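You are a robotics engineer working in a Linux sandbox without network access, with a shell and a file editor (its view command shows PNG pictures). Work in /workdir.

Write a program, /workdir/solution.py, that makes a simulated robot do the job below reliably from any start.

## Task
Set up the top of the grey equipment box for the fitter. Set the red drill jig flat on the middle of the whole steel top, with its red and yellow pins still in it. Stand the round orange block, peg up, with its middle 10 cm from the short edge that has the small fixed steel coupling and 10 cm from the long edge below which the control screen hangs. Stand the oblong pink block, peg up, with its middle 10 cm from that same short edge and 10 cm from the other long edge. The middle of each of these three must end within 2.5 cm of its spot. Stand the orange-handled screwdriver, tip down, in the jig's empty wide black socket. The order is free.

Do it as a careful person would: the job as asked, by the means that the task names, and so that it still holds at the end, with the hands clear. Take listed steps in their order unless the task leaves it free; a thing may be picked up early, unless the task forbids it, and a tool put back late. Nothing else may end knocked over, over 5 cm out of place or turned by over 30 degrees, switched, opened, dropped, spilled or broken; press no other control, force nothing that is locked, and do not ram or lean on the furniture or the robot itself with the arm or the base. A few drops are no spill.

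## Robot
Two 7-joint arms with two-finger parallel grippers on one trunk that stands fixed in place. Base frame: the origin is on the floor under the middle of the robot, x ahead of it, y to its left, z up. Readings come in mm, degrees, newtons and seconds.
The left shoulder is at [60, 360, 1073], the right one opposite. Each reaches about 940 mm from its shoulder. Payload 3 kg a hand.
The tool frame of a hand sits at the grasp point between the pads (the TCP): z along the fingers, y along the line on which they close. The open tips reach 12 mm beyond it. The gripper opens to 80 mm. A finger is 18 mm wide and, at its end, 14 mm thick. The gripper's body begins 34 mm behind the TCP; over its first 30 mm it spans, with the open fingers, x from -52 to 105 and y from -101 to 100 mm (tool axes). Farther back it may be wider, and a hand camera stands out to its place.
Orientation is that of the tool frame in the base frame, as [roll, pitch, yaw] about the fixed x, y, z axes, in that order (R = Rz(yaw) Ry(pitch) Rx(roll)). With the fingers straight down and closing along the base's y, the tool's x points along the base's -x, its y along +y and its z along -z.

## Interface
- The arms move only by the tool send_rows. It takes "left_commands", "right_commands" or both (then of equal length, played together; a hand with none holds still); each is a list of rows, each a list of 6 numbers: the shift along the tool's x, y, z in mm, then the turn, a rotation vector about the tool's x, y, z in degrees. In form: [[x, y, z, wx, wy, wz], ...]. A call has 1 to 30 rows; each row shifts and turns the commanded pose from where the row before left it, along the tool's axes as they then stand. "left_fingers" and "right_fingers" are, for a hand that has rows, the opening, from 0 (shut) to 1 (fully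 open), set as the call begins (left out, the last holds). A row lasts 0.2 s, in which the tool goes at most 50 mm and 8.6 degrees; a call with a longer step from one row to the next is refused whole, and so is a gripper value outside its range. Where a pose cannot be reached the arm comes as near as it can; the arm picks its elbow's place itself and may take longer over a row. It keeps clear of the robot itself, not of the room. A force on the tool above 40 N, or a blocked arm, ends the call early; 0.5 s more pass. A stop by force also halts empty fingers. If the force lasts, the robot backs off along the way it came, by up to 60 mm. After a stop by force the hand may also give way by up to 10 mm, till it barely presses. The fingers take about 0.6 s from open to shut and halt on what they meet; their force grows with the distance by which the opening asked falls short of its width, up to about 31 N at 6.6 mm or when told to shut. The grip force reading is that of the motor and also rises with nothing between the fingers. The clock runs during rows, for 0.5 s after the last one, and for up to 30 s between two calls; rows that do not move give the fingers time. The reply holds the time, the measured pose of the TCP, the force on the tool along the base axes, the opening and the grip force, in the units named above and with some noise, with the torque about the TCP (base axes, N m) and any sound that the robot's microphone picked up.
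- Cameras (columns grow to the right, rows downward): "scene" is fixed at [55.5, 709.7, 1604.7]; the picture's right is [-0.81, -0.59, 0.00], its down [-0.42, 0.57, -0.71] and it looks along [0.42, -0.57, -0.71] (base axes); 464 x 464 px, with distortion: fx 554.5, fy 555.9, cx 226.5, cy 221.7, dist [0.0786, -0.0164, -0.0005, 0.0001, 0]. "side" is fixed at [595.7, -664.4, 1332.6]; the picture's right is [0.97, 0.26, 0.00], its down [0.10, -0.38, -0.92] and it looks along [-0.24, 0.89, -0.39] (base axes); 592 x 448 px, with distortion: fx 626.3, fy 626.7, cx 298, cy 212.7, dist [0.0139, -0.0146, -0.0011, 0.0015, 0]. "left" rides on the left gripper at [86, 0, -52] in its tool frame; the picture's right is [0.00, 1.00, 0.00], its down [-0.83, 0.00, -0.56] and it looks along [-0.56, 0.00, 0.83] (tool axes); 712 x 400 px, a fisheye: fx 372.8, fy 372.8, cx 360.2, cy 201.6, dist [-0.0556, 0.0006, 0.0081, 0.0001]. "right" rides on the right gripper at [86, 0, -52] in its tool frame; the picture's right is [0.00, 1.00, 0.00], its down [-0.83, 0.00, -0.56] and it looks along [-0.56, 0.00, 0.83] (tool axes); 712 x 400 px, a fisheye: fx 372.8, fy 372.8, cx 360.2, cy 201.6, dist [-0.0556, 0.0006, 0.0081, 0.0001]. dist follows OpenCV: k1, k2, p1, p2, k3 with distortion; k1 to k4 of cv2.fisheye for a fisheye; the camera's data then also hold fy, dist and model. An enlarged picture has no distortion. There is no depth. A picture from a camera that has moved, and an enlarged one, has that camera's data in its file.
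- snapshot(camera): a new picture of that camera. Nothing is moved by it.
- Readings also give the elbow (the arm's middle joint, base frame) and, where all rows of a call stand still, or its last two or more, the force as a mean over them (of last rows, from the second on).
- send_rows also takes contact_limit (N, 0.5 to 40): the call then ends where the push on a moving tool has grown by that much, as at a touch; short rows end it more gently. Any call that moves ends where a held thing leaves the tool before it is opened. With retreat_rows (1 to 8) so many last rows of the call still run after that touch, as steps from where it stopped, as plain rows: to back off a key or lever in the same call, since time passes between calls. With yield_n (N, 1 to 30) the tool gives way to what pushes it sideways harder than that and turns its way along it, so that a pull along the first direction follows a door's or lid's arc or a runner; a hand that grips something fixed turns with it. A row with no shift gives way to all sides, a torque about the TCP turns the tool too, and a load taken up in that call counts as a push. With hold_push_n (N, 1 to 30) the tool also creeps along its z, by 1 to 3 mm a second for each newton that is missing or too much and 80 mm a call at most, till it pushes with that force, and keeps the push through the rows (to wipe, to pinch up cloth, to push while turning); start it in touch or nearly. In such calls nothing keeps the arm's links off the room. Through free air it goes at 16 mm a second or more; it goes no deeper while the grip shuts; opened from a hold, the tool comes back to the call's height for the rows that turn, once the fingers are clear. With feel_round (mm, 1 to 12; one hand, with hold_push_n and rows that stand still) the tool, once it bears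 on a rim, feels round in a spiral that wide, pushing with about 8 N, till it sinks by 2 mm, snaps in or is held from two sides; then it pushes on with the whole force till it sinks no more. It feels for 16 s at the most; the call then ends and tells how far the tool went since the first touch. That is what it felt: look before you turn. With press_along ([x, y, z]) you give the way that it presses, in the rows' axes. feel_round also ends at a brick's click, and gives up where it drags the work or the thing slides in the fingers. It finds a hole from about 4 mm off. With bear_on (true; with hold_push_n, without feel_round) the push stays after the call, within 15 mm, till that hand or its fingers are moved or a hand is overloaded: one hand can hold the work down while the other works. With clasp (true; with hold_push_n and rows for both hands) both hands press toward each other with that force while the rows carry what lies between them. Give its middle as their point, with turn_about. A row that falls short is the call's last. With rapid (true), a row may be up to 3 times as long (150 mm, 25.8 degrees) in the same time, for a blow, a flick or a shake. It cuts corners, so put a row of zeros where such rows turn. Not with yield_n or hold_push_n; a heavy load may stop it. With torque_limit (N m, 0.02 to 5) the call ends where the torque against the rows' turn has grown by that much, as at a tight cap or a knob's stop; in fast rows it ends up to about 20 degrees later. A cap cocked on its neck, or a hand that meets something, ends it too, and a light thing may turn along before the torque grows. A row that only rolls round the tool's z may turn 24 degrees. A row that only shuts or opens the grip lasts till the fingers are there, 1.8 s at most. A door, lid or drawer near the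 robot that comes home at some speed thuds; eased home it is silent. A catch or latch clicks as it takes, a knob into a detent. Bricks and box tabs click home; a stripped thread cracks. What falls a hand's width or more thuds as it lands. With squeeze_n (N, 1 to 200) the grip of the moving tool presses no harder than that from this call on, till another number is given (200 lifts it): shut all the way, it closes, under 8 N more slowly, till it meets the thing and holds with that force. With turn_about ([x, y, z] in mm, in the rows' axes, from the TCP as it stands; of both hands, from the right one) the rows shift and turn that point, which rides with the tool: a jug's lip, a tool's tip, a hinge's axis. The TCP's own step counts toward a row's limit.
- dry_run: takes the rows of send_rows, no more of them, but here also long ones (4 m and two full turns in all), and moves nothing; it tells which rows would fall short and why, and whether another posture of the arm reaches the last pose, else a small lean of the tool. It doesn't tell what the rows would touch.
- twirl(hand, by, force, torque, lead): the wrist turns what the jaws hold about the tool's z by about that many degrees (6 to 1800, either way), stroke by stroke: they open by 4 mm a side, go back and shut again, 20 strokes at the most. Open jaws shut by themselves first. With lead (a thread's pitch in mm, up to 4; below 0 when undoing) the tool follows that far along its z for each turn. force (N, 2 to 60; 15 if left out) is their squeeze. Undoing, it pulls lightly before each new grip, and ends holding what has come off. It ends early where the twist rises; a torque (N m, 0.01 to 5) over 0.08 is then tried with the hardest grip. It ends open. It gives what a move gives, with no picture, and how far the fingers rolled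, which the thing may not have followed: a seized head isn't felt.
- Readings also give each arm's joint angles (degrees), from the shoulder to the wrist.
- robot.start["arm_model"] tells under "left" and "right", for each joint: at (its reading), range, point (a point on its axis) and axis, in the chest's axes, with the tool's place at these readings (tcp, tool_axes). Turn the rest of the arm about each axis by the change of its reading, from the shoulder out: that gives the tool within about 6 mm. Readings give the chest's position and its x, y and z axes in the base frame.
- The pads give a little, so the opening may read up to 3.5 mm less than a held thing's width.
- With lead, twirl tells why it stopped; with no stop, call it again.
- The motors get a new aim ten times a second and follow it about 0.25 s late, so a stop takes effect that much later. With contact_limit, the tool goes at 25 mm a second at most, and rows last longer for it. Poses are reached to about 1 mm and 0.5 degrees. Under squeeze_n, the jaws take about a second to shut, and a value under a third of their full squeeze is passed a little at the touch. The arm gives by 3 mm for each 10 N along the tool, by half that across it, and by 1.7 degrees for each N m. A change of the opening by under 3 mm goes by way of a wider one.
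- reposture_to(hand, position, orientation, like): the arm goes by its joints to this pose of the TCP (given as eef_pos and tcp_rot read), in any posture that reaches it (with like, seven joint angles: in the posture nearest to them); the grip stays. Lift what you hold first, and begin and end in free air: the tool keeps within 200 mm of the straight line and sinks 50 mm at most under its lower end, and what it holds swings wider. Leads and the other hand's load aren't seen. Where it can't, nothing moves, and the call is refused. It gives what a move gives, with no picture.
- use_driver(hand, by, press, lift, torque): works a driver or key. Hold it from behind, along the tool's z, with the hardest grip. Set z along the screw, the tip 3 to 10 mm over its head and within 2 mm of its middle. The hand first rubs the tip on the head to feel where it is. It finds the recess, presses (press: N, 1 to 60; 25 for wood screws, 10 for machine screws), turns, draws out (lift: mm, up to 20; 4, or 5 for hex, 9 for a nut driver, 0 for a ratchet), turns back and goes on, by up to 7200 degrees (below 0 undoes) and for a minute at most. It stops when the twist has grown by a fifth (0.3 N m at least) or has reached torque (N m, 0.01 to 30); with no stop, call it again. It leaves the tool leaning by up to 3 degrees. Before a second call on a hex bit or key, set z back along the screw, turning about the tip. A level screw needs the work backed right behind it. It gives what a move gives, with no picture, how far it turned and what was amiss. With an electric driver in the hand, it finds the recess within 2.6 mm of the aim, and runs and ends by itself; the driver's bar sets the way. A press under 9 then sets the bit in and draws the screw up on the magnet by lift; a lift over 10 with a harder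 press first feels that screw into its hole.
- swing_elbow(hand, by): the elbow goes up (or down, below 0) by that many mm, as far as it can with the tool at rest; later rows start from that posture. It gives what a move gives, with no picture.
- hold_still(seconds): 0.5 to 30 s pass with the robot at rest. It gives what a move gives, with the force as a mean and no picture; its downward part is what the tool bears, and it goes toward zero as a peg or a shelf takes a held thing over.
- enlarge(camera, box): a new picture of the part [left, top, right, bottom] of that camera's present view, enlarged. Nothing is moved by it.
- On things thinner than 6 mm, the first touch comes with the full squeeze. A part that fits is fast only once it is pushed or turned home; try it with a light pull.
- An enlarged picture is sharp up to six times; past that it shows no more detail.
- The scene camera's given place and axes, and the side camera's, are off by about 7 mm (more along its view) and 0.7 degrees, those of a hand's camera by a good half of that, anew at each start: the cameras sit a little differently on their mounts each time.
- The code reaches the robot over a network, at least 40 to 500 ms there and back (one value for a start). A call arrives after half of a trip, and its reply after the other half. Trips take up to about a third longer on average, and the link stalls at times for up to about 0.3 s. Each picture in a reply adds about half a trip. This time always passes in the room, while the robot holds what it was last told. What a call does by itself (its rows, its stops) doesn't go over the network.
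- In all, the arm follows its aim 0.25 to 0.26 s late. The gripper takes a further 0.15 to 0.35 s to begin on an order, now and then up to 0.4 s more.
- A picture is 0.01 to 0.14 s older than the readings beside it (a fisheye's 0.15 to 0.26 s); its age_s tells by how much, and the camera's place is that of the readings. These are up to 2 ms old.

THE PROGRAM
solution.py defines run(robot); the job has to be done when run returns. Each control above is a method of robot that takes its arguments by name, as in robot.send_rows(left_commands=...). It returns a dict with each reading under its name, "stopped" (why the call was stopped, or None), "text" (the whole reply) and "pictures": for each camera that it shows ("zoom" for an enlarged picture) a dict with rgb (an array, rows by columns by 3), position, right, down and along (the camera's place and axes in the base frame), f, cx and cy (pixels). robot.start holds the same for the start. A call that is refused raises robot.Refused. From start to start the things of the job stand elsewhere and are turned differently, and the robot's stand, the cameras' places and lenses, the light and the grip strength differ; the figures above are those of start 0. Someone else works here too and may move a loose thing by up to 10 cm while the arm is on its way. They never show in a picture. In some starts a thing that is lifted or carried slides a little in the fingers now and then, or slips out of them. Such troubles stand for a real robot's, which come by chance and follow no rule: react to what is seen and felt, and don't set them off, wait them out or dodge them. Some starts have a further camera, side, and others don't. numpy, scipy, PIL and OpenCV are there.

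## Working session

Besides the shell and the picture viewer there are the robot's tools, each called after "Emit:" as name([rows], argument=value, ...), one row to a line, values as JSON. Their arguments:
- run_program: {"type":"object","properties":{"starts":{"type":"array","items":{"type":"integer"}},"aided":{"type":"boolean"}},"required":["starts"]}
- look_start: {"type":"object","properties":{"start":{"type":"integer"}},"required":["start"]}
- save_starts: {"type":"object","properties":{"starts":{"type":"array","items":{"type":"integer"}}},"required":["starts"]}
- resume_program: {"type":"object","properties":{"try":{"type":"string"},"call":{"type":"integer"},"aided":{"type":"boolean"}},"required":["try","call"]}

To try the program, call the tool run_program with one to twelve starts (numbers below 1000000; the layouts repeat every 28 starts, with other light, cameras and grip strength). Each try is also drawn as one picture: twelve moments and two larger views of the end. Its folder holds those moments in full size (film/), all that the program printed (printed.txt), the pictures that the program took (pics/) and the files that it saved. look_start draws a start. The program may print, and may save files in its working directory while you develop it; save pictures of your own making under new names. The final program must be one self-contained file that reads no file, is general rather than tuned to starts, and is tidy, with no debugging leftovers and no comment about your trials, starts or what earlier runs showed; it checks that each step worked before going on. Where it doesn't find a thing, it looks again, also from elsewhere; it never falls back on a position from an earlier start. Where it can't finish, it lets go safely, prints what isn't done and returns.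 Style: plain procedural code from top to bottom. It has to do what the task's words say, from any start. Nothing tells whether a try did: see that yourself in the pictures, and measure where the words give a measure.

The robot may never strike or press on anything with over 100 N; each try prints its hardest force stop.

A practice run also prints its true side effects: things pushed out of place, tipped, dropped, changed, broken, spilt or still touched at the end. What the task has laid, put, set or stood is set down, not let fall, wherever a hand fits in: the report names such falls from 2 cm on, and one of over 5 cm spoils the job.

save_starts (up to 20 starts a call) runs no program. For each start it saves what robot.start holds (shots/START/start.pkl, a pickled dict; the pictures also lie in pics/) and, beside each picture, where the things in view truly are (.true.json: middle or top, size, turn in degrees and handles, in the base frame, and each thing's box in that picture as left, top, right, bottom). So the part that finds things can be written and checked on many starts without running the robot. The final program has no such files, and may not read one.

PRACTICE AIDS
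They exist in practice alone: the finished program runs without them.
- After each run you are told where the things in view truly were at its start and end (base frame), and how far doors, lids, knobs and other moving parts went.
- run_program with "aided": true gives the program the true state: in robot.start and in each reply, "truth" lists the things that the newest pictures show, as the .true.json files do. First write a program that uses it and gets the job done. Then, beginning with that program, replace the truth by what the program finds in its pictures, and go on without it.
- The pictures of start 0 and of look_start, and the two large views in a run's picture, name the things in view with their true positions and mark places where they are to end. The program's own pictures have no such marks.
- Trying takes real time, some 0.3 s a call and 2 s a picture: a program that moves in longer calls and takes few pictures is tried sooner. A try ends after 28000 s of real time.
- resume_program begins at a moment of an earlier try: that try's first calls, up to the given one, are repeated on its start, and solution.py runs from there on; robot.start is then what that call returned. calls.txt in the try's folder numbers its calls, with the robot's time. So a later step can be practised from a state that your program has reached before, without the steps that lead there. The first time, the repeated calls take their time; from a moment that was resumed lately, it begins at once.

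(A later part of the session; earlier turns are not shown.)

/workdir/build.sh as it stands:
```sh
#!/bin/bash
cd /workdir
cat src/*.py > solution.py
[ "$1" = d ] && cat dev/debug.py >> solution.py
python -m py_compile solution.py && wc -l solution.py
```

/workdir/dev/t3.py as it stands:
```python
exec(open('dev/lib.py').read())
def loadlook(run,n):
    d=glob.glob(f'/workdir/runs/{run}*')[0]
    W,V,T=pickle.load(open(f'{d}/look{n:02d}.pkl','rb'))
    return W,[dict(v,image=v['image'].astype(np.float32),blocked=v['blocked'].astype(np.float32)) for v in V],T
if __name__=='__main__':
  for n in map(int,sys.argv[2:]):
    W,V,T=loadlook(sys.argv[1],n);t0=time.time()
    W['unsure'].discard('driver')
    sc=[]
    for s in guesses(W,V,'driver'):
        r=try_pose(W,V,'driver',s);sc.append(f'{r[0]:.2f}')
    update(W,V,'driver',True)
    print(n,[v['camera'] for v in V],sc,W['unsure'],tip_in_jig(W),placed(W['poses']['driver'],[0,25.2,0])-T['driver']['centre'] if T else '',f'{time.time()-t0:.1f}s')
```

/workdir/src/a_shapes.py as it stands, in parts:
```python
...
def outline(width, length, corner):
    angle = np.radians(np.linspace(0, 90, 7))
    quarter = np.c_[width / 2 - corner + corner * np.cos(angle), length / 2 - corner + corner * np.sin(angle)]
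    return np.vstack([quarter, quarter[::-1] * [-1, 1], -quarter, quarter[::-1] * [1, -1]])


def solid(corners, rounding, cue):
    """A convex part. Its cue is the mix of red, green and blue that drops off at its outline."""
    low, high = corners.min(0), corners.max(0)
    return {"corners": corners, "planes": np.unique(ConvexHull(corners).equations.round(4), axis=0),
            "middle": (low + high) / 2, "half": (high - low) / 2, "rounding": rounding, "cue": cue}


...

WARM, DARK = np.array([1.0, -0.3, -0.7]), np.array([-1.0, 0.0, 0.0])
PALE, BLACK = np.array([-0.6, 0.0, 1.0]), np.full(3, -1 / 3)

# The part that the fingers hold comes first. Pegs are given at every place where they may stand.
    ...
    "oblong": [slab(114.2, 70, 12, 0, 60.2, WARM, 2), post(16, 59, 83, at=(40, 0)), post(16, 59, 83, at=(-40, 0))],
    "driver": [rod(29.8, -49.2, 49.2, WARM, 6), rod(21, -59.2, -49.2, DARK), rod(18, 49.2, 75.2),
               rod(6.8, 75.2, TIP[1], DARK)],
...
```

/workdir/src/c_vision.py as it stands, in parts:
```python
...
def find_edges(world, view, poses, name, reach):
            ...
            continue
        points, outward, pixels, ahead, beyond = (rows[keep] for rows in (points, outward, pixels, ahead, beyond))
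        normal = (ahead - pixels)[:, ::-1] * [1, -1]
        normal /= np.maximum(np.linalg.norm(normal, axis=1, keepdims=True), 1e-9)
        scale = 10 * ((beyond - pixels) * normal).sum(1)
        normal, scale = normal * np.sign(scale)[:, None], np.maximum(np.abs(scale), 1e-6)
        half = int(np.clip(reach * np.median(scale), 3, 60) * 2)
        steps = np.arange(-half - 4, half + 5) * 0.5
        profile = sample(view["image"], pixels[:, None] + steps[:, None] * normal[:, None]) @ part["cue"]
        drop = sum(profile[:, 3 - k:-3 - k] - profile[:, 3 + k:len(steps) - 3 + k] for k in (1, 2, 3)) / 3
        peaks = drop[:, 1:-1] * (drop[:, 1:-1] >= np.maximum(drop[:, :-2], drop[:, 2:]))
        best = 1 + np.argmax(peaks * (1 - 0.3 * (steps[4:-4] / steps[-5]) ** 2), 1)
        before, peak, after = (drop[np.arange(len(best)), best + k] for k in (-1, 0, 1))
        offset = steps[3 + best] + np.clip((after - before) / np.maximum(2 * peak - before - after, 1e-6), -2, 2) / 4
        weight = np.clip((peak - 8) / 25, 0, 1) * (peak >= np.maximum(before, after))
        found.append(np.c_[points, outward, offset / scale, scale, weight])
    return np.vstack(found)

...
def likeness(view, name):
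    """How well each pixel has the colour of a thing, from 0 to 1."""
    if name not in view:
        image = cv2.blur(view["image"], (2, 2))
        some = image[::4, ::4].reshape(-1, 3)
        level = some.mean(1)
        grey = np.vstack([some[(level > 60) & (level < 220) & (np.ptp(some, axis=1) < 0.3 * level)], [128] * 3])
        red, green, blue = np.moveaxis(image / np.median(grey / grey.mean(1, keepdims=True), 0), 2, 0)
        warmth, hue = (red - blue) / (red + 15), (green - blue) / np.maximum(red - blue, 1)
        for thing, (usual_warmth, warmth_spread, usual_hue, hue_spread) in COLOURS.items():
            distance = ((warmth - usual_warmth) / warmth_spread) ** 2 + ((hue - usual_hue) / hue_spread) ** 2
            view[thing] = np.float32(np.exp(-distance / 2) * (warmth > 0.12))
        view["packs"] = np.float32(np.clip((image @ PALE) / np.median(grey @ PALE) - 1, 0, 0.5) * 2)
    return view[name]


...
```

View /workdir/v/a.png

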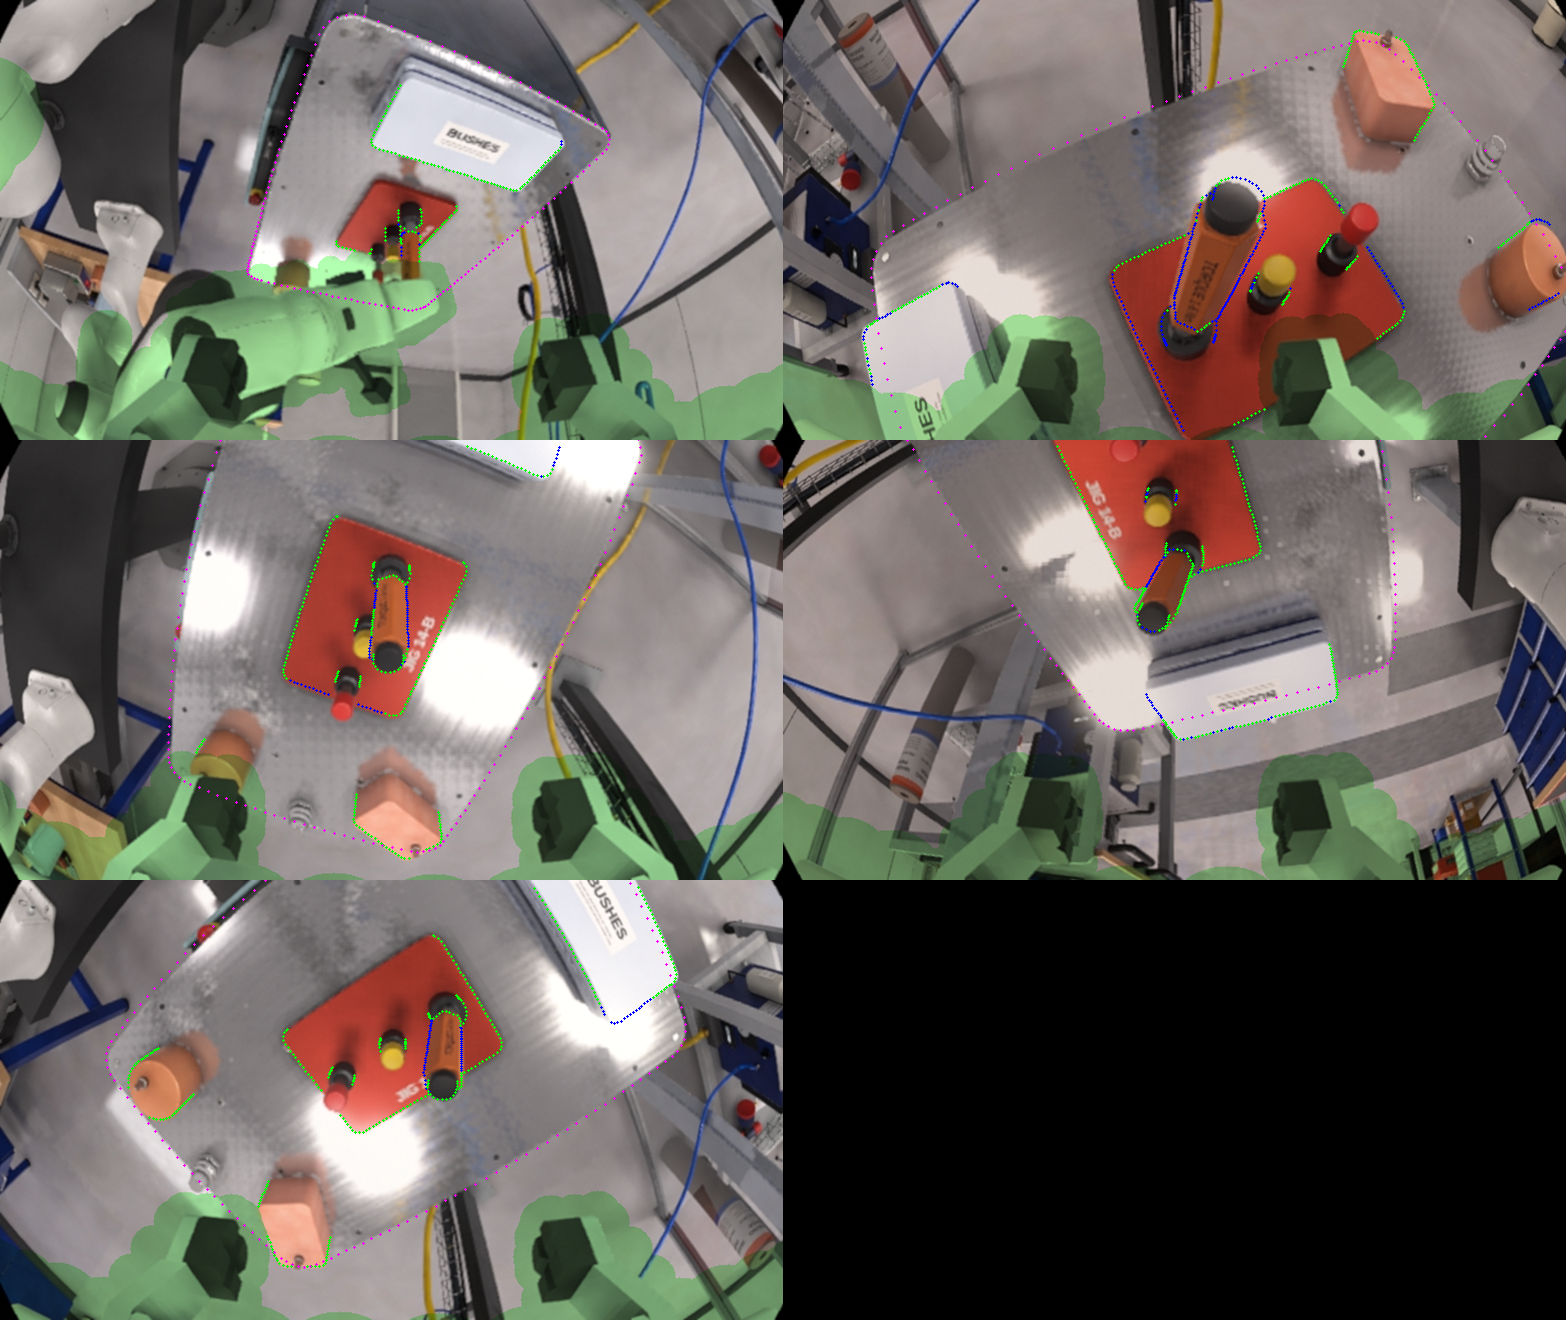

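```bash
cd /workdir; cat > dev/sub.py <<'EOF'
def sub(path,old,new):
    import glob
    path=glob.glob(f'/workdir/src/{path}*')[0] if len(path)==1 else path
    s=open(path).read(); assert s.count(old)==1,(path,old,s.count(old)); open(path,'w').write(s.replace(old,new))
def swap(path,start,end,new):
    import glob
    path=glob.glob(f'/workdir/src/{path}*')[0]
    s=open(path).read();a=s.index(start);b=s.index(end,a) if end else len(s);open(path,'w').write(s[:a]+new+s[b:])
EOF
python - <<'EOF'
exec(open('dev/sub.py').read())
sub('a','''WARM, DARK = np.array([1.0, -0.3, -0.7]), np.array([-1.0, 0.0, 0.0])
PALE, BLACK = np.array([-0.6, 0.0, 1.0]), np.full(3, -1 / 3)
''','''WARM, DARK, PALE, BLACK = [(1.0, -0.3, -0.7)], [(-1.0, 0.0, 0.0)], [(-0.6, 0.0, 1.0)], [(-0.33, -0.33, -0.33)]
LESS_RED = [(-0.6, 2.0, -1.4)]
''')
sub('a','49.2, WARM, 6)','49.2, WARM + LESS_RED, 6)')
sub('a','Its cue is the mix of red, green and blue that drops off at its outline.','Its cue lists mixes of red, green and blue, one of which drops off at its outline.')
sub('c','''normal[:, None]) @ part["cue"]
        drop = sum(profile[:, 3 - k:-3 - k] - profile[:, 3 + k:len(steps) - 3 + k] for k in (1, 2, 3)) / 3''','''normal[:, None]) @ np.transpose(part["cue"])
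        drop = sum(profile[:, 3 - k:-3 - k] - profile[:, 3 + k:len(steps) - 3 + k] for k in (1, 2, 3)).max(2) / 3''')
sub('c','(image @ PALE) / np.median(grey @ PALE)','(image @ PALE[0]) / np.median(grey @ PALE[0])')
EOF
export OMP_NUM_THREADS=1 OPENBLAS_NUM_THREADS=1; python dev/t3.py 008 25 26 27 28 29 30 31 38; cat dev/t1.py | head -40;  (python dev/t2.py $(seq 0 13) > /tmp/t2a.txt &  python dev/t2.py $(seq 14 27) > /tmp/t2b.txt; wait); cat /tmp/t2a.txt /tmp/t2b.txt
```

```text
25 ['left', 'right'] ['0.71', '0.92', '0.24', '0.24', '0.30', '0.15', '0.18', '0.43', '0.22', '0.24', '0.28', '0.28', '0.20', '0.28'] set() (array([-0.08,  9.88,  1.47]), np.float64(12.978067068902687)) [-0.1   1.91  1.81] 2.7s
26 ['left'] ['0.84', '0.81', '0.37', '0.32', '0.29', '0.18', '0.22', '0.68', '0.34', '0.26', '0.34', '0.27', '0.34', '0.36'] set() (array([ 0.54,  4.74, -0.77]), np.float64(13.59884054879718)) [ 1.36 -1.28 -0.64] 1.7s
27 ['right'] ['0.89', '0.88', '0.88', '0.62', '0.28', '0.25', '0.26', '0.18', '0.08', '0.12', '0.21', '0.64', '0.32', '0.28'] set() (array([-0.13,  5.15,  2.72]), np.float64(13.771488177749813)) [ 1.21 -0.97  2.79] 1.6s
28 ['scene', 'side'] ['0.91', '0.90', '0.48', '0.49', '0.29', '0.12', '0.17', '0.26', '0.50', '0.54', '0.64', '0.61', '0.25', '0.19'] set() (array([-0.66,  3.68, -0.07]), np.float64(13.207732541749294)) [ 0.39 -1.69  0.18] 2.5s
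29 ['left'] ['0.86', '0.86', '0.21', '0.23', '0.22', '0.13', '0.08', '0.21', '0.19', '0.65', '0.70', '0.31', '0.30', '0.22'] set() (array([-1.3 ,  7.46, -2.07]), np.float64(13.866080228454566)) [ 1.02 -1.61 -2.04] 1.5s
30 ['right'] ['0.84', '0.87', '0.86', '0.84', '0.31', '0.18', '0.24', '0.15', '0.18', '0.22', '0.25', '0.76', '0.38', '0.48'] set() (array([ 0.14,  6.95, -1.8 ]), np.float64(12.976119839787362)) [ 2.22 -0.85 -1.47] 1.6s
31 ['scene', 'side'] ['0.91', '0.89', '0.91', '0.50', '0.27', '0.23', '0.23', '0.22', '0.50', '0.63', '0.64', '0.62', '0.24', '0.19'] set() (array([-0.89,  6.75, -0.09]), np.float64(13.237093074287364)) [ 0.4  -1.71  0.16] 2.2s
38 ['scene', 'right', 'left', 'side'] ['0.87', '0.87', '0.87', '0.53', '0.44', '0.25', '0.23', '0.28', '0.33', '0.32', '0.51', '0.53', '0.16', '0.11'] set() (array([-0.88,  6.86,  0.1 ]), np.float64(13.338246913550718)) [ 0.38 -1.62  0.32] 2.5s
exec(open('dev/lib.py').read())
SYM=dict(jig=360,driver=360,oblong=180,packs=180,round=1e-6)
def find(W,views,n,mid,half,true):
    res=[]
    for seed in search_thing(W,views,n,mid,half):
        P={**W['poses'],n:seed};a,b=fit(W,views,P,[n],(12,8,4,2))[n];res.append((a/(b+10),P[n]))
    if not res:return f'{n} none | '
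    res.sort(key=lambda r:-r[0]);W['poses'][n]=res[0][1]
    return f"{n} {' '.join('%.2f'%r[0] for r in res)} {err(res[0][1],true[n],SYM[n])} | "
for s in map(int,sys.argv[1:]):
    views,W,true,top=load(s);views=views[4:];t0=time.time();o=f'{s}: '
    for n in('jig','oblong','round','driver'):o+=find(W,views,n,[600,0] if n=='jig' else W['poses']['jig'][:3,3],700 if n=='jig' else 600,true)
    print(o,round(time.time()-t0,1));t0=time.time()
    r=fit(W,views,W['poses'],list(JOB),(10,6,3,2,1.5,1.5),cameras=list(MOUNT_DOUBT));o='   '
    for n in JOB:o+=f"{n} {r[n][0]/r[n][1]:.2f} {err(W['poses'][n],true[n],SYM[n])} | "
    print(o,round(W['height'],1),round(time.time()-t0,1));t0=time.time()
    W['top'],st=search_top(W,views);t1=time.time()
    if (W['top'][:3,0]@top[:3,0])<0:W['top']=W['top']@frame(spin=[0,0,180])
    c=[coupling_contrast(W,views,W['top']@frame(spin=[0,0,a])) for a in(0,180)]
    print('   top',err(W['top'],top),round(st,2),round(t1-t0,1),find(W,views,'packs',W['top'][:3,3],420,true),np.array(c))
    W['poses'].pop('driver');find(W,views,'driver',W['top'][:3,3],420,true)
sheet([draw(W,views[i],W['poses'],1.2) for i in(0,1,2,3)],'v/a.png')
426 144 {'round': 144, 'jig': 242, 'oblong': 144, 'driver': 83, 'room for the hand': 108}
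0 [479. 160.] round:l h0 t0 z52 c18 lift9 turn0 len575 1s | jig:r h45 t0 z44 c22 lift9 turn0 len124 1s | oblong:r h-179 t10 z48 c26 lift9 turn-90 len532 1s | driver:l h-90 t27 z18 c17 az90 lev27 camUP 4s
1 [554. 343.] round:l h0 t0 z52 c22 lift9 turn0 len608 1s | jig:l h-45 t0 z44 c22 lift9 turn0 len124 1s | oblong:l h1 t0 z48 c15 lift9 turn-0 len532 1s | driver:r h90 t27 z18 c30 az20 lev27 camUP 5s
2 [554.  27.] round:r h0 t0 z52 c20 lift9 turn0 len584 1s | jig:l h-45 t0 z44 c22 lift9 turn0 len124 1s | oblong:l h1 t20 z52 c31 lift9 turn-30 len536 1s | driver:l h-90 t-20 z18 c20 az-130 lev20 camDN 5s
3 [504.  16.] round:r h-180 t10 z56 c26 lift9 turn0 len584 1s | jig:l h-45 t0 z44 c22 lift9 turn0 len124 1s | oblong:l h1 t10 z48 c18 lift9 turn-0 len537 1s | driver:l h-90 t-27 z18 c20 az-130 lev27 camDN 4s
4 [554. 344.] round:l h0 t0 z52 c22 lift9 turn0 len610 1s | jig:l h-45 t0 z44 c22 lift9 turn0 len124 1s | oblong:l h1 t0 z48 c15 lift9 turn-0 len532 1s | driver:r h90 t27 z18 c30 az20 lev27 camUP 5s
5 [618.  90.] round:l h-180 t0 z52 c22 lift9 turn0 len575 1s | jig:l h-45 t0 z44 c22 lift9 turn0 len124 1s | oblong:l h1 t20 z52 c32 lift9 turn-30 len540 1s | driver:l h-90 t-20 z18 c18 az-90 lev20 camDN 5s
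6 [554. 317.] round:l h0 t0 z52 c23 lift9 turn0 len589 1s | jig:l h-45 t0 z44 c22 lift9 turn0 len124 1s | oblong:l h1 t0 z48 c15 lift9 turn-0 len532 0s | driver:r h90 t27 z18 c24 az20 lev27 camUP 3s
7 [489.  90.] round:r h0 t0 z52 c23 lift9 turn0 len584 1s | jig:l h-45 t0 z44 c22 lift9 turn0 len124 1s | oblong:l h1 t0 z48 c15 lift9 turn-0 len532 1s | driver:r h90 t20 z18 c22 az-50 lev20 camUP 6s
8 [604. 247.] round:l h0 t0 z52 c21 lift9 turn0 len570 1s | jig:l h-45 t0 z44 c22 lift9 turn0 len124 1s | oblong:l h1 t0 z48 c15 lift9 turn-0 len532 1s | driver:l h-90 t-20 z18 c22 az-90 lev20 camDN 6s
9 [604. 195.] round:l h0 t0 z52 c22 lift9 turn0 len567 1s | jig:l h-45 t0 z44 c22 lift9 turn0 len124 1s | oblong:l h1 t0 z48 c16 lift9 turn-0 len532 1s | driver:l h-90 t-20 z18 c20 az-90 lev20 camDN 6s
10 [554.  56.] round:r h-180 t0 z52 c20 lift9 turn0 len580 1s | jig:l h-45 t0 z44 c22 lift9 turn0 len124 1s | oblong:l h1 t10 z48 c20 lift9 turn-30 len535 1s | driver:r h90 t27 z18 c19 az-50 lev27 camUP 6s
11 [478.  90.] round:r h0 t0 z52 c24 lift9 turn0 len584 1s | jig:l h-45 t0 z44 c22 lift9 turn0 len124 1s | oblong:l h1 t0 z48 c15 lift9 turn-0 len532 1s | driver:r h90 t20 z18 c22 az-60 lev20 camUP 4s
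12 [554. 216.] round:l h0 t-10 z56 c27 lift9 turn0 len570 1s | jig:l h-45 t0 z44 c22 lift9 turn0 len124 1s | oblong:l h1 t0 z48 c15 lift9 turn-0 len532 1s | driver:r h90 t27 z18 c21 az-20 lev27 camUP 4s
13 [554. 136.] round:l h-180 t10 z56 c29 lift9 turn0 len570 1s | jig:l h-45 t0 z44 c22 lift9 turn0 len124 1s | oblong:l h1 t0 z48 c15 lift9 turn-0 len532 1s | driver:r h90 t27 z18 c21 az-20 lev27 camUP 6s
426 144 {'round': 144, 'jig': 242, 'oblong': 144, 'driver': 83, 'room for the hand': 108}
14 [539.  90.] round:r h-180 t0 z52 c21 lift9 turn0 len577 1s | jig:l h-45 t0 z44 c22 lift9 turn0 len124 1s | oblong:l h1 t10 z48 c16 lift9 turn-0 len532 1s | driver:r h90 t27 z18 c19 az-50 lev27 camUP 6s
15 [554. 170.] round:l h-180 t10 z56 c29 lift9 turn0 len570 1s | jig:l h-45 t0 z44 c22 lift9 turn0 len124 1s | oblong:l h1 t0 z48 c15 lift9 turn-0 len532 1s | driver:r h90 t27 z18 c21 az-20 lev27 camUP 5s
16 [604. 226.] round:l h0 t0 z52 c21 lift9 turn0 len570 1s | jig:l h-45 t0 z44 c22 lift9 turn0 len124 1s | oblong:l h1 t0 z48 c15 lift9 turn-0 len532 1s | driver:l h-90 t-20 z18 c21 az-90 lev20 camDN 5s
17 [604. -67.] round:r h-180 t0 z52 c19 lift9 turn0 len577 1s | jig:l h-45 t0 z44 c22 lift9 turn0 len124 1s | oblong:l h1 t0 z48 c38 lift9 turn-0 len233 2s ->[145.  55.] | oblong:r h1 t0 z48 c13 lift9 turn-0 len309 1s | driver:l h-90 t-20 z18 c18 az-90 lev20 camDN 4s
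18 [689.  90.] round:l h0 t0 z52 c18 lift9 turn0 len575 1s | jig:l h-45 t0 z44 c22 lift9 turn0 len124 1s | oblong:l h1 t10 z48 c49 lift21 turn-30 len481 4s ->[  45. -165.] | oblong:r h-29 t0 z48 c13 lift9 turn0 len112 1s | driver:l h-90 t-20 z18 c18 az-90 lev20 camDN 5s
19 [604. 237.] round:l h0 t0 z52 c21 lift9 turn0 len570 1s | jig:l h-45 t0 z44 c22 lift9 turn0 len124 1s | oblong:l h1 t0 z48 c15 lift9 turn-0 len532 1s | driver:l h-90 t-20 z18 c21 az-90 lev20 camDN 4s
20 [711.  90.] round:l h0 t0 z52 c18 lift9 turn0 len575 1s | jig:l h-60 t27 z43 c24 lift9 turn0 len124 1s | oblong:l h1 t10 z48 c47 lift21 turn-0 len549 2s ->[ -35. -165.] | oblong:r h1 t10 z48 c16 lift9 turn-0 len187 1s | driver:l h-90 t-20 z18 c18 az-90 lev20 camDN 6s
21 [504. -77.] round:r h0 t-10 z56 c29 lift9 turn0 len584 1s | jig:l h-45 t0 z44 c22 lift9 turn0 len124 1s | oblong:r h1 t20 z52 c29 lift9 turn0 len536 1s | driver:l h-90 t-20 z18 c18 az-90 lev20 camDN 6s
22 [584.  90.] round:r h-165 t-10 z56 c25 lift9 turn-0 len577 1s | jig:l h-45 t0 z44 c22 lift9 turn0 len124 1s | oblong:l h1 t10 z48 c20 lift9 turn-30 len538 1s | driver:l h-90 t-27 z18 c20 az-130 lev27 camDN 6s
23 [752.  90.] round:l h0 t0 z52 c18 lift9 turn0 len575 1s | jig:l h-60 t27 z43 c24 lift9 turn0 len124 1s | oblong:l h1 t20 z52 c93 lift68 turn0 len563 6s ->[ -55. -145.] | oblong:r h1 t20 z48 c29 lift21 turn0 len209 1s | driver:l h-90 t-20 z18 c18 az-90 lev20 camDN 5s
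24 [554. 316.] round:l h0 t0 z52 c23 lift9 turn0 len591 1s | jig:l h-45 t0 z44 c22 lift9 turn0 len124 1s | oblong:l h1 t0 z48 c15 lift9 turn-0 len532 1s | driver:r h90 t27 z18 c24 az20 lev27 camUP 4s
25 [507.  90.] round:r h-180 t0 z52 c22 lift9 turn0 len584 1s | jig:l h-45 t0 z44 c22 lift9 turn0 len124 1s | oblong:l h1 t0 z48 c15 lift9 turn-0 len532 1s | driver:r h90 t20 z18 c21 az-50 lev20 camUP 5s
26 [554.  28.] round:r h-180 t0 z52 c20 lift9 turn0 len584 1s | jig:l h-45 t0 z44 c22 lift9 turn0 len124 1s | oblong:l h1 t20 z52 c31 lift9 turn-30 len536 1s | driver:l h-90 t-20 z18 c20 az-130 lev20 camDN 5s
27 [554. 278.] round:l h0 t0 z52 c25 lift9 turn0 len582 1s | jig:l h-45 t0 z44 c22 lift9 turn0 len124 1s | oblong:l h1 t0 z48 c15 lift9 turn-0 len532 1s | driver:r h90 t27 z18 c24 az20 lev27 camUP 5s
```

```bash
cd /workdir; ./build.sh d
```

```text
1424 solution.py
```

Emit:
run_program(starts=[56,45,51,57,48,49], aided=true)

```text
start 56: the program ran to its end; ended at 250 s after 156 calls; force stops 0; side effects: none; picture: runs/012_start56/film.png
truly, at the start (base frame, mm): drill jig middle [369.0, 110.0, 887.0], turned 180.0 degrees; equipment box top top [479.0, 210.0, 866.0], turned -180.0 degrees; round locating nest middle [653.0, -110.0, 907.0], turned 180.0 degrees; oblong locating nest middle [314.0, -115.0, 907.0], turned -179.0 degrees; torque driver middle [629.0, 160.0, 879.0], turned 180.0 degrees; jig's bush socket top [369.0, 45.0, 867.0], turned 180.0 degrees; sealed kit pack middle [488.0, -105.0, 906.0], turned -179.0 degrees; coupling dust cap middle [483.0, 465.0, 909.0], turned -180.0 degrees; red locating pin middle [369.0, 175.0, 919.0], turned 180.0 degrees; sealed kit pack middle [490.0, -105.0, 879.0], turned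 -180.0 degrees; yellow locating pin middle [369.0, 110.0, 911.0], turned 180.0 degrees
truly, at the end (base frame, mm): drill jig middle [476.0, 159.0, 887.0], turned 180.0 degrees; equipment box top top [479.0, 210.0, 866.0], turned 180.0 degrees; round locating nest middle [602.0, 400.0, 907.0], turned 179.0 degrees; oblong locating nest middle [351.0, 404.0, 907.0], turned 121.0 degrees; torque driver middle [476.0, 93.0, 951.0], turned -180.0 degrees; jig's bush socket top [475.0, 94.0, 867.0], turned 180.0 degrees; coupling dust cap middle [483.0, 465.0, 909.0], turned -180.0 degrees
truly, parts that move: pendant power switch turns from 0 (shut) to 90 (open) degrees: 90 at the start, 90 to 90 on the way, 90 at the end; equipment box isolator turns from 0 (shut) to 90 (open) degrees: 90 at the start, 90 to 90 on the way, 90 at the end; pendant stop button slides from 0 (shut) to 5 (open) mm: 0 at the start, 0 to 0 on the way, 0 at the end; equipment box door turns from 0 (shut) to 110 (open) degrees: 0 at the start, 0 to 0 on the way, 0 at the end; emergency stop button slides from 0 (shut) to 6 (open) mm: 0 at the start, 0 to 0 on the way, 0 at the end; antenna turns from 0 (shut) to 180 (open) degrees: 0 at the start, 0 to 0 on the way, 0 at the end
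Done: all four things are in their places.

start 45: the program ran to its end; ended at 361 s after 240 calls; force stops 0; side effects: none; picture: runs/012_start45/film.png
truly, at the start (base frame, mm): drill jig middle [714.0, -17.0, 887.0], turned 0.0 degrees; equipment box top top [604.0, -117.0, 866.0], turned 0.0 degrees; round locating nest middle [430.0, 203.0, 907.0], turned 0.0 degrees; oblong locating nest middle [769.0, 208.0, 907.0], turned 1.0 degrees; torque driver middle [454.0, -67.0, 879.0], turned 0.0 degrees; jig's bush socket top [714.0, 48.0, 867.0], turned 0.0 degrees; coupling dust cap middle [600.0, -372.0, 909.0], turned 0.0 degrees; sealed kit pack middle [595.0, 198.0, 906.0], turned 1.0 degrees; sealed kit pack middle [593.0, 198.0, 879.0], turned 0.0 degrees; red locating pin middle [714.0, -82.0, 919.0], turned 0.0 degrees; yellow locating pin middle [714.0, -17.0, 911.0], turned 0.0 degrees
truly, at the end (base frame, mm): drill jig middle [607.0, -59.0, 887.0], turned -4.0 degrees; equipment box top top [604.0, -117.0, 866.0], turned 0.0 degrees; round locating nest middle [478.0, -306.0, 907.0], turned -2.0 degrees; oblong locating nest middle [727.0, -307.0, 907.0], turned 0.0 degrees; torque driver middle [610.0, 18.0, 949.0], turned 8.0 degrees; jig's bush socket top [612.0, 6.0, 867.0], turned -4.0 degrees; coupling dust cap middle [600.0, -372.0, 909.0], turned 0.0 degrees; sealed kit pack middle [595.0, 228.0, 906.0], turned 1.0 degrees
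truly, parts that move: pendant power switch turns from 0 (shut) to 90 (open) degrees: 90 at the start, 90 to 90 on the way, 90 at the end; pendant stop button slides from 0 (shut) to 5 (open) mm: 0 at the start, 0 to 0 on the way, 0 at the end; equipment box isolator turns from 0 (shut) to 90 (open) degrees: 90 at the start, 90 to 90 on the way, 90 at the end; equipment box door turns from 0 (shut) to 110 (open) degrees: 0 at the start, 0 to 0 on the way, 0 at the end; antenna turns from 0 (shut) to 180 (open) degrees: 0 at the start, 0 to 0 on the way, 0 at the end; emergency stop button slides from 0 (shut) to 6 (open) mm: 0 at the start, 0 to 0 on the way, 0 at the end; blue reset button slides from 0 (shut) to 3 (open) mm: -0 at the start, -0 to -0 on the way, -0 at the end
Done: all four things are in their places.

start 51: the program ran to its end; ended at 308 s after 199 calls; force stops 0; side effects: none; picture: runs/012_start51/film.png
truly, at the start (base frame, mm): drill jig middle [862.0, 140.0, 887.0], turned 0.0 degrees; equipment box top top [752.0, 40.0, 866.0], turned 0.0 degrees; round locating nest middle [578.0, 360.0, 907.0], turned 0.0 degrees; oblong locating nest middle [917.0, 365.0, 907.0], turned 1.0 degrees; torque driver middle [602.0, 90.0, 879.0], turned 0.0 degrees; jig's bush socket top [862.0, 205.0, 867.0], turned 0.0 degrees; coupling dust cap middle [748.0, -215.0, 909.0], turned 0.0 degrees; pendant stop button middle [509.0, -30.0, 803.0], slid to 0.0 (shut 0.0, open 5.0); sealed kit pack middle [743.0, 355.0, 906.0], turned 1.0 degrees; sealed kit pack middle [741.0, 355.0, 879.0], turned 0.0 degrees
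truly, at the end (base frame, mm): drill jig middle [754.0, 93.0, 887.0], turned -2.0 degrees; equipment box top top [752.0, 40.0, 866.0], turned 0.0 degrees; round locating nest middle [628.0, -151.0, 907.0], turned 0.0 degrees; oblong locating nest middle [879.0, -153.0, 907.0], turned 0.0 degrees; torque driver middle [753.0, 154.0, 951.0], turned 0.0 degrees; jig's bush socket top [756.0, 158.0, 867.0], turned -2.0 degrees
truly, parts that move: pendant stop button slides from 0 (shut) to 5 (open) mm: 0 at the start, 0 to 0 on the way, 0 at the end; pendant power switch turns from 0 (shut) to 90 (open) degrees: 90 at the start, 90 to 90 on the way, 90 at the end; antenna turns from 0 (shut) to 180 (open) degrees: 0 at the start, 0 to 0 on the way, 0 at the end; emergency stop button slides from 0 (shut) to 6 (open) mm: 0 at the start, 0 to 0 on the way, 0 at the end
Done: all four things are in their places.

start 57: the program ran to its end; ended at 819 s after 776 calls; force stops 0; side effects: none; picture: runs/012_start57/film.png
truly, at the start (base frame, mm): drill jig middle [664.0, 393.0, 887.0], turned 0.0 degrees; equipment box top top [554.0, 293.0, 866.0], turned 0.0 degrees; round locating nest middle [380.0, 613.0, 907.0], turned 0.0 degrees; oblong locating nest middle [719.0, 618.0, 907.0], turned 1.0 degrees; torque driver middle [404.0, 343.0, 879.0], turned 0.0 degrees; jig's bush socket top [664.0, 458.0, 867.0], turned 0.0 degrees; coupling dust cap middle [550.0, 38.0, 909.0], turned 0.0 degrees; red locating pin middle [664.0, 328.0, 919.0], turned 0.0 degrees; sealed kit pack middle [545.0, 608.0, 906.0], turned 1.0 degrees; pendant stop button middle [311.0, 223.0, 803.0], slid to 0.0 (shut 0.0, open 5.0); pendant power switch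 middle [311.0, 403.0, 795.0], turned to 90.0 degrees (shut 0.0, open 90.0); sealed kit pack middle [543.0, 608.0, 879.0], turned 0.0 degrees; yellow locating pin middle [664.0, 393.0, 911.0], turned 0.0 degrees
truly, at the end (base frame, mm): drill jig middle [558.0, 342.0, 887.0], turned 16.0 degrees; equipment box top top [554.0, 293.0, 866.0], turned 0.0 degrees; round locating nest middle [431.0, 103.0, 907.0], turned 5.0 degrees; oblong locating nest middle [682.0, 102.0, 907.0], turned 1.0 degrees; torque driver middle [552.0, 402.0, 949.0], turned 121.0 degrees; jig's bush socket top [540.0, 404.0, 867.0], turned 16.0 degrees; sealed kit pack middle [545.0, 608.0, 906.0], turned 1.0 degrees; sealed kit pack middle [543.0, 608.0, 879.0], turned 0.0 degrees
truly, parts that move: pendant stop button slides from 0 (shut) to 5 (open) mm: 0 at the start, 0 to 0 on the way, 0 at the end; pendant power switch turns from 0 (shut) to 90 (open) degrees: 90 at the start, 90 to 90 on the way, 90 at the end; emergency stop button slides from 0 (shut) to 6 (open) mm: 0 at the start, 0 to 0 on the way, -0 at the end; antenna turns from 0 (shut) to 180 (open) degrees: 0 at the start, 0 to 0 on the way, 0 at the end; equipment box isolator turns from 0 (shut) to 90 (open) degrees: 90 at the start, 90 to 90 on the way, 90 at the end; blue reset button slides from 0 (shut) to 3 (open) mm: -0 at the start, -0 to -0 on the way, -0 at the end; equipment box door turns from 0 (shut) to 110 (open) degrees: 0 at the start, 0 to 0 on the way, 0 at the end
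Done: all four things are in their places.

start 48: the program ran to its end; ended at 353 s after 220 calls; force stops 0; side effects: none; picture: runs/012_start48/film.png
truly, at the start (base frame, mm): drill jig middle [821.0, 140.0, 887.0], turned 0.0 degrees; equipment box top top [711.0, 40.0, 866.0], turned 0.0 degrees; round locating nest middle [537.0, 360.0, 907.0], turned 0.0 degrees; oblong locating nest middle [876.0, 365.0, 907.0], turned 1.0 degrees; torque driver middle [561.0, 90.0, 879.0], turned 0.0 degrees; jig's bush socket top [821.0, 205.0, 867.0], turned 0.0 degrees; coupling dust cap middle [707.0, -215.0, 909.0], turned 0.0 degrees; sealed kit pack middle [702.0, 355.0, 906.0], turned 1.0 degrees; sealed kit pack middle [700.0, 355.0, 879.0], turned 0.0 degrees; pendant power switch middle [468.0, 150.0, 795.0], turned to 90.0 degrees (shut 0.0, open 90.0); pendant stop button middle [468.0, -30.0, 803.0], slid to 0.0 (shut 0.0, open 5.0); red locating pin middle [821.0, 75.0, 919.0], turned 0.0 degrees
truly, at the end (base frame, mm): drill jig middle [709.0, 93.0, 887.0], turned -1.0 degrees; equipment box top top [711.0, 40.0, 866.0], turned 0.0 degrees; round locating nest middle [585.0, -155.0, 907.0], turned 0.0 degrees; oblong locating nest middle [826.0, -155.0, 907.0], turned -3.0 degrees; torque driver middle [711.0, 155.0, 951.0], turned -1.0 degrees; jig's bush socket top [711.0, 158.0, 867.0], turned -1.0 degrees
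truly, parts that move: pendant power switch turns from 0 (shut) to 90 (open) degrees: 90 at the start, 90 to 90 on the way, 90 at the end; pendant stop button slides from 0 (shut) to 5 (open) mm: 0 at the start, 0 to 0 on the way, 0 at the end; antenna turns from 0 (shut) to 180 (open) degrees: 0 at the start, 0 to 0 on the way, 0 at the end; emergency stop button slides from 0 (shut) to 6 (open) mm: 0 at the start, 0 to 0 on the way, -0 at the end; equipment box door turns from 0 (shut) to 110 (open) degrees: 0 at the start, 0 to 0 on the way, 0 at the end
Done: all four things are in their places.

start 49: the program ran to its end; ended at 281 s after 161 calls; force stops 0; side effects: none; picture: runs/012_start49/film.png
truly, at the start (base frame, mm): drill jig middle [614.0, -27.0, 887.0], turned 0.0 degrees; equipment box top top [504.0, -127.0, 866.0], turned 0.0 degrees; round locating nest middle [330.0, 193.0, 907.0], turned 0.0 degrees; oblong locating nest middle [669.0, 198.0, 907.0], turned 1.0 degrees; torque driver middle [354.0, -77.0, 879.0], turned 0.0 degrees; jig's bush socket top [614.0, 38.0, 867.0], turned 0.0 degrees; coupling dust cap middle [500.0, -382.0, 909.0], turned 0.0 degrees; sealed kit pack middle [495.0, 188.0, 906.0], turned 1.0 degrees; sealed kit pack middle [493.0, 188.0, 879.0], turned 0.0 degrees; yellow locating pin middle [614.0, -27.0, 911.0], turned 0.0 degrees; red locating pin middle [614.0, -92.0, 919.0], turned 0.0 degrees; pendant stop button middle [261.0, -197.0, 803.0], slid to 0.0 (shut 0.0, open 5.0)
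truly, at the end (base frame, mm): drill jig middle [505.0, -76.0, 887.0], turned 0.0 degrees; equipment box top top [504.0, -127.0, 866.0], turned 0.0 degrees; round locating nest middle [380.0, -317.0, 907.0], turned -3.0 degrees; oblong locating nest middle [629.0, -319.0, 907.0], turned 1.0 degrees; torque driver middle [507.0, -6.0, 951.0], turned 0.0 degrees; jig's bush socket top [505.0, -11.0, 867.0], turned 0.0 degrees; coupling dust cap middle [500.0, -382.0, 909.0], turned 0.0 degrees; sealed kit pack middle [495.0, 210.0, 906.0], turned 0.0 degrees; sealed kit pack middle [493.0, 188.0, 879.0], turned 0.0 degrees
truly, parts that move: pendant stop button slides from 0 (shut) to 5 (open) mm: 0 at the start, 0 to 0 on the way, 0 at the end; pendant power switch turns from 0 (shut) to 90 (open) degrees: 90 at the start, 90 to 90 on the way, 90 at the end; antenna turns from 0 (shut) to 180 (open) degrees: 0 at the start, 0 to 0 on the way, 0 at the end; emergency stop button slides from 0 (shut) to 6 (open) mm: 0 at the start, 0 to 0 on the way, 0 at the end; blue reset button slides from 0 (shut) to 3 (open) mm: -0 at the start, -0 to -0 on the way, -0 at the end; equipment box isolator turns from 0 (shut) to 90 (open) degrees: 90 at the start, 90 to 90 on the way, 90 at the end; equipment box door turns from 0 (shut) to 110 (open) degrees: 0 at the start, 0 to 0 on the way, 0 at the end
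Done: all four things are in their places.
```

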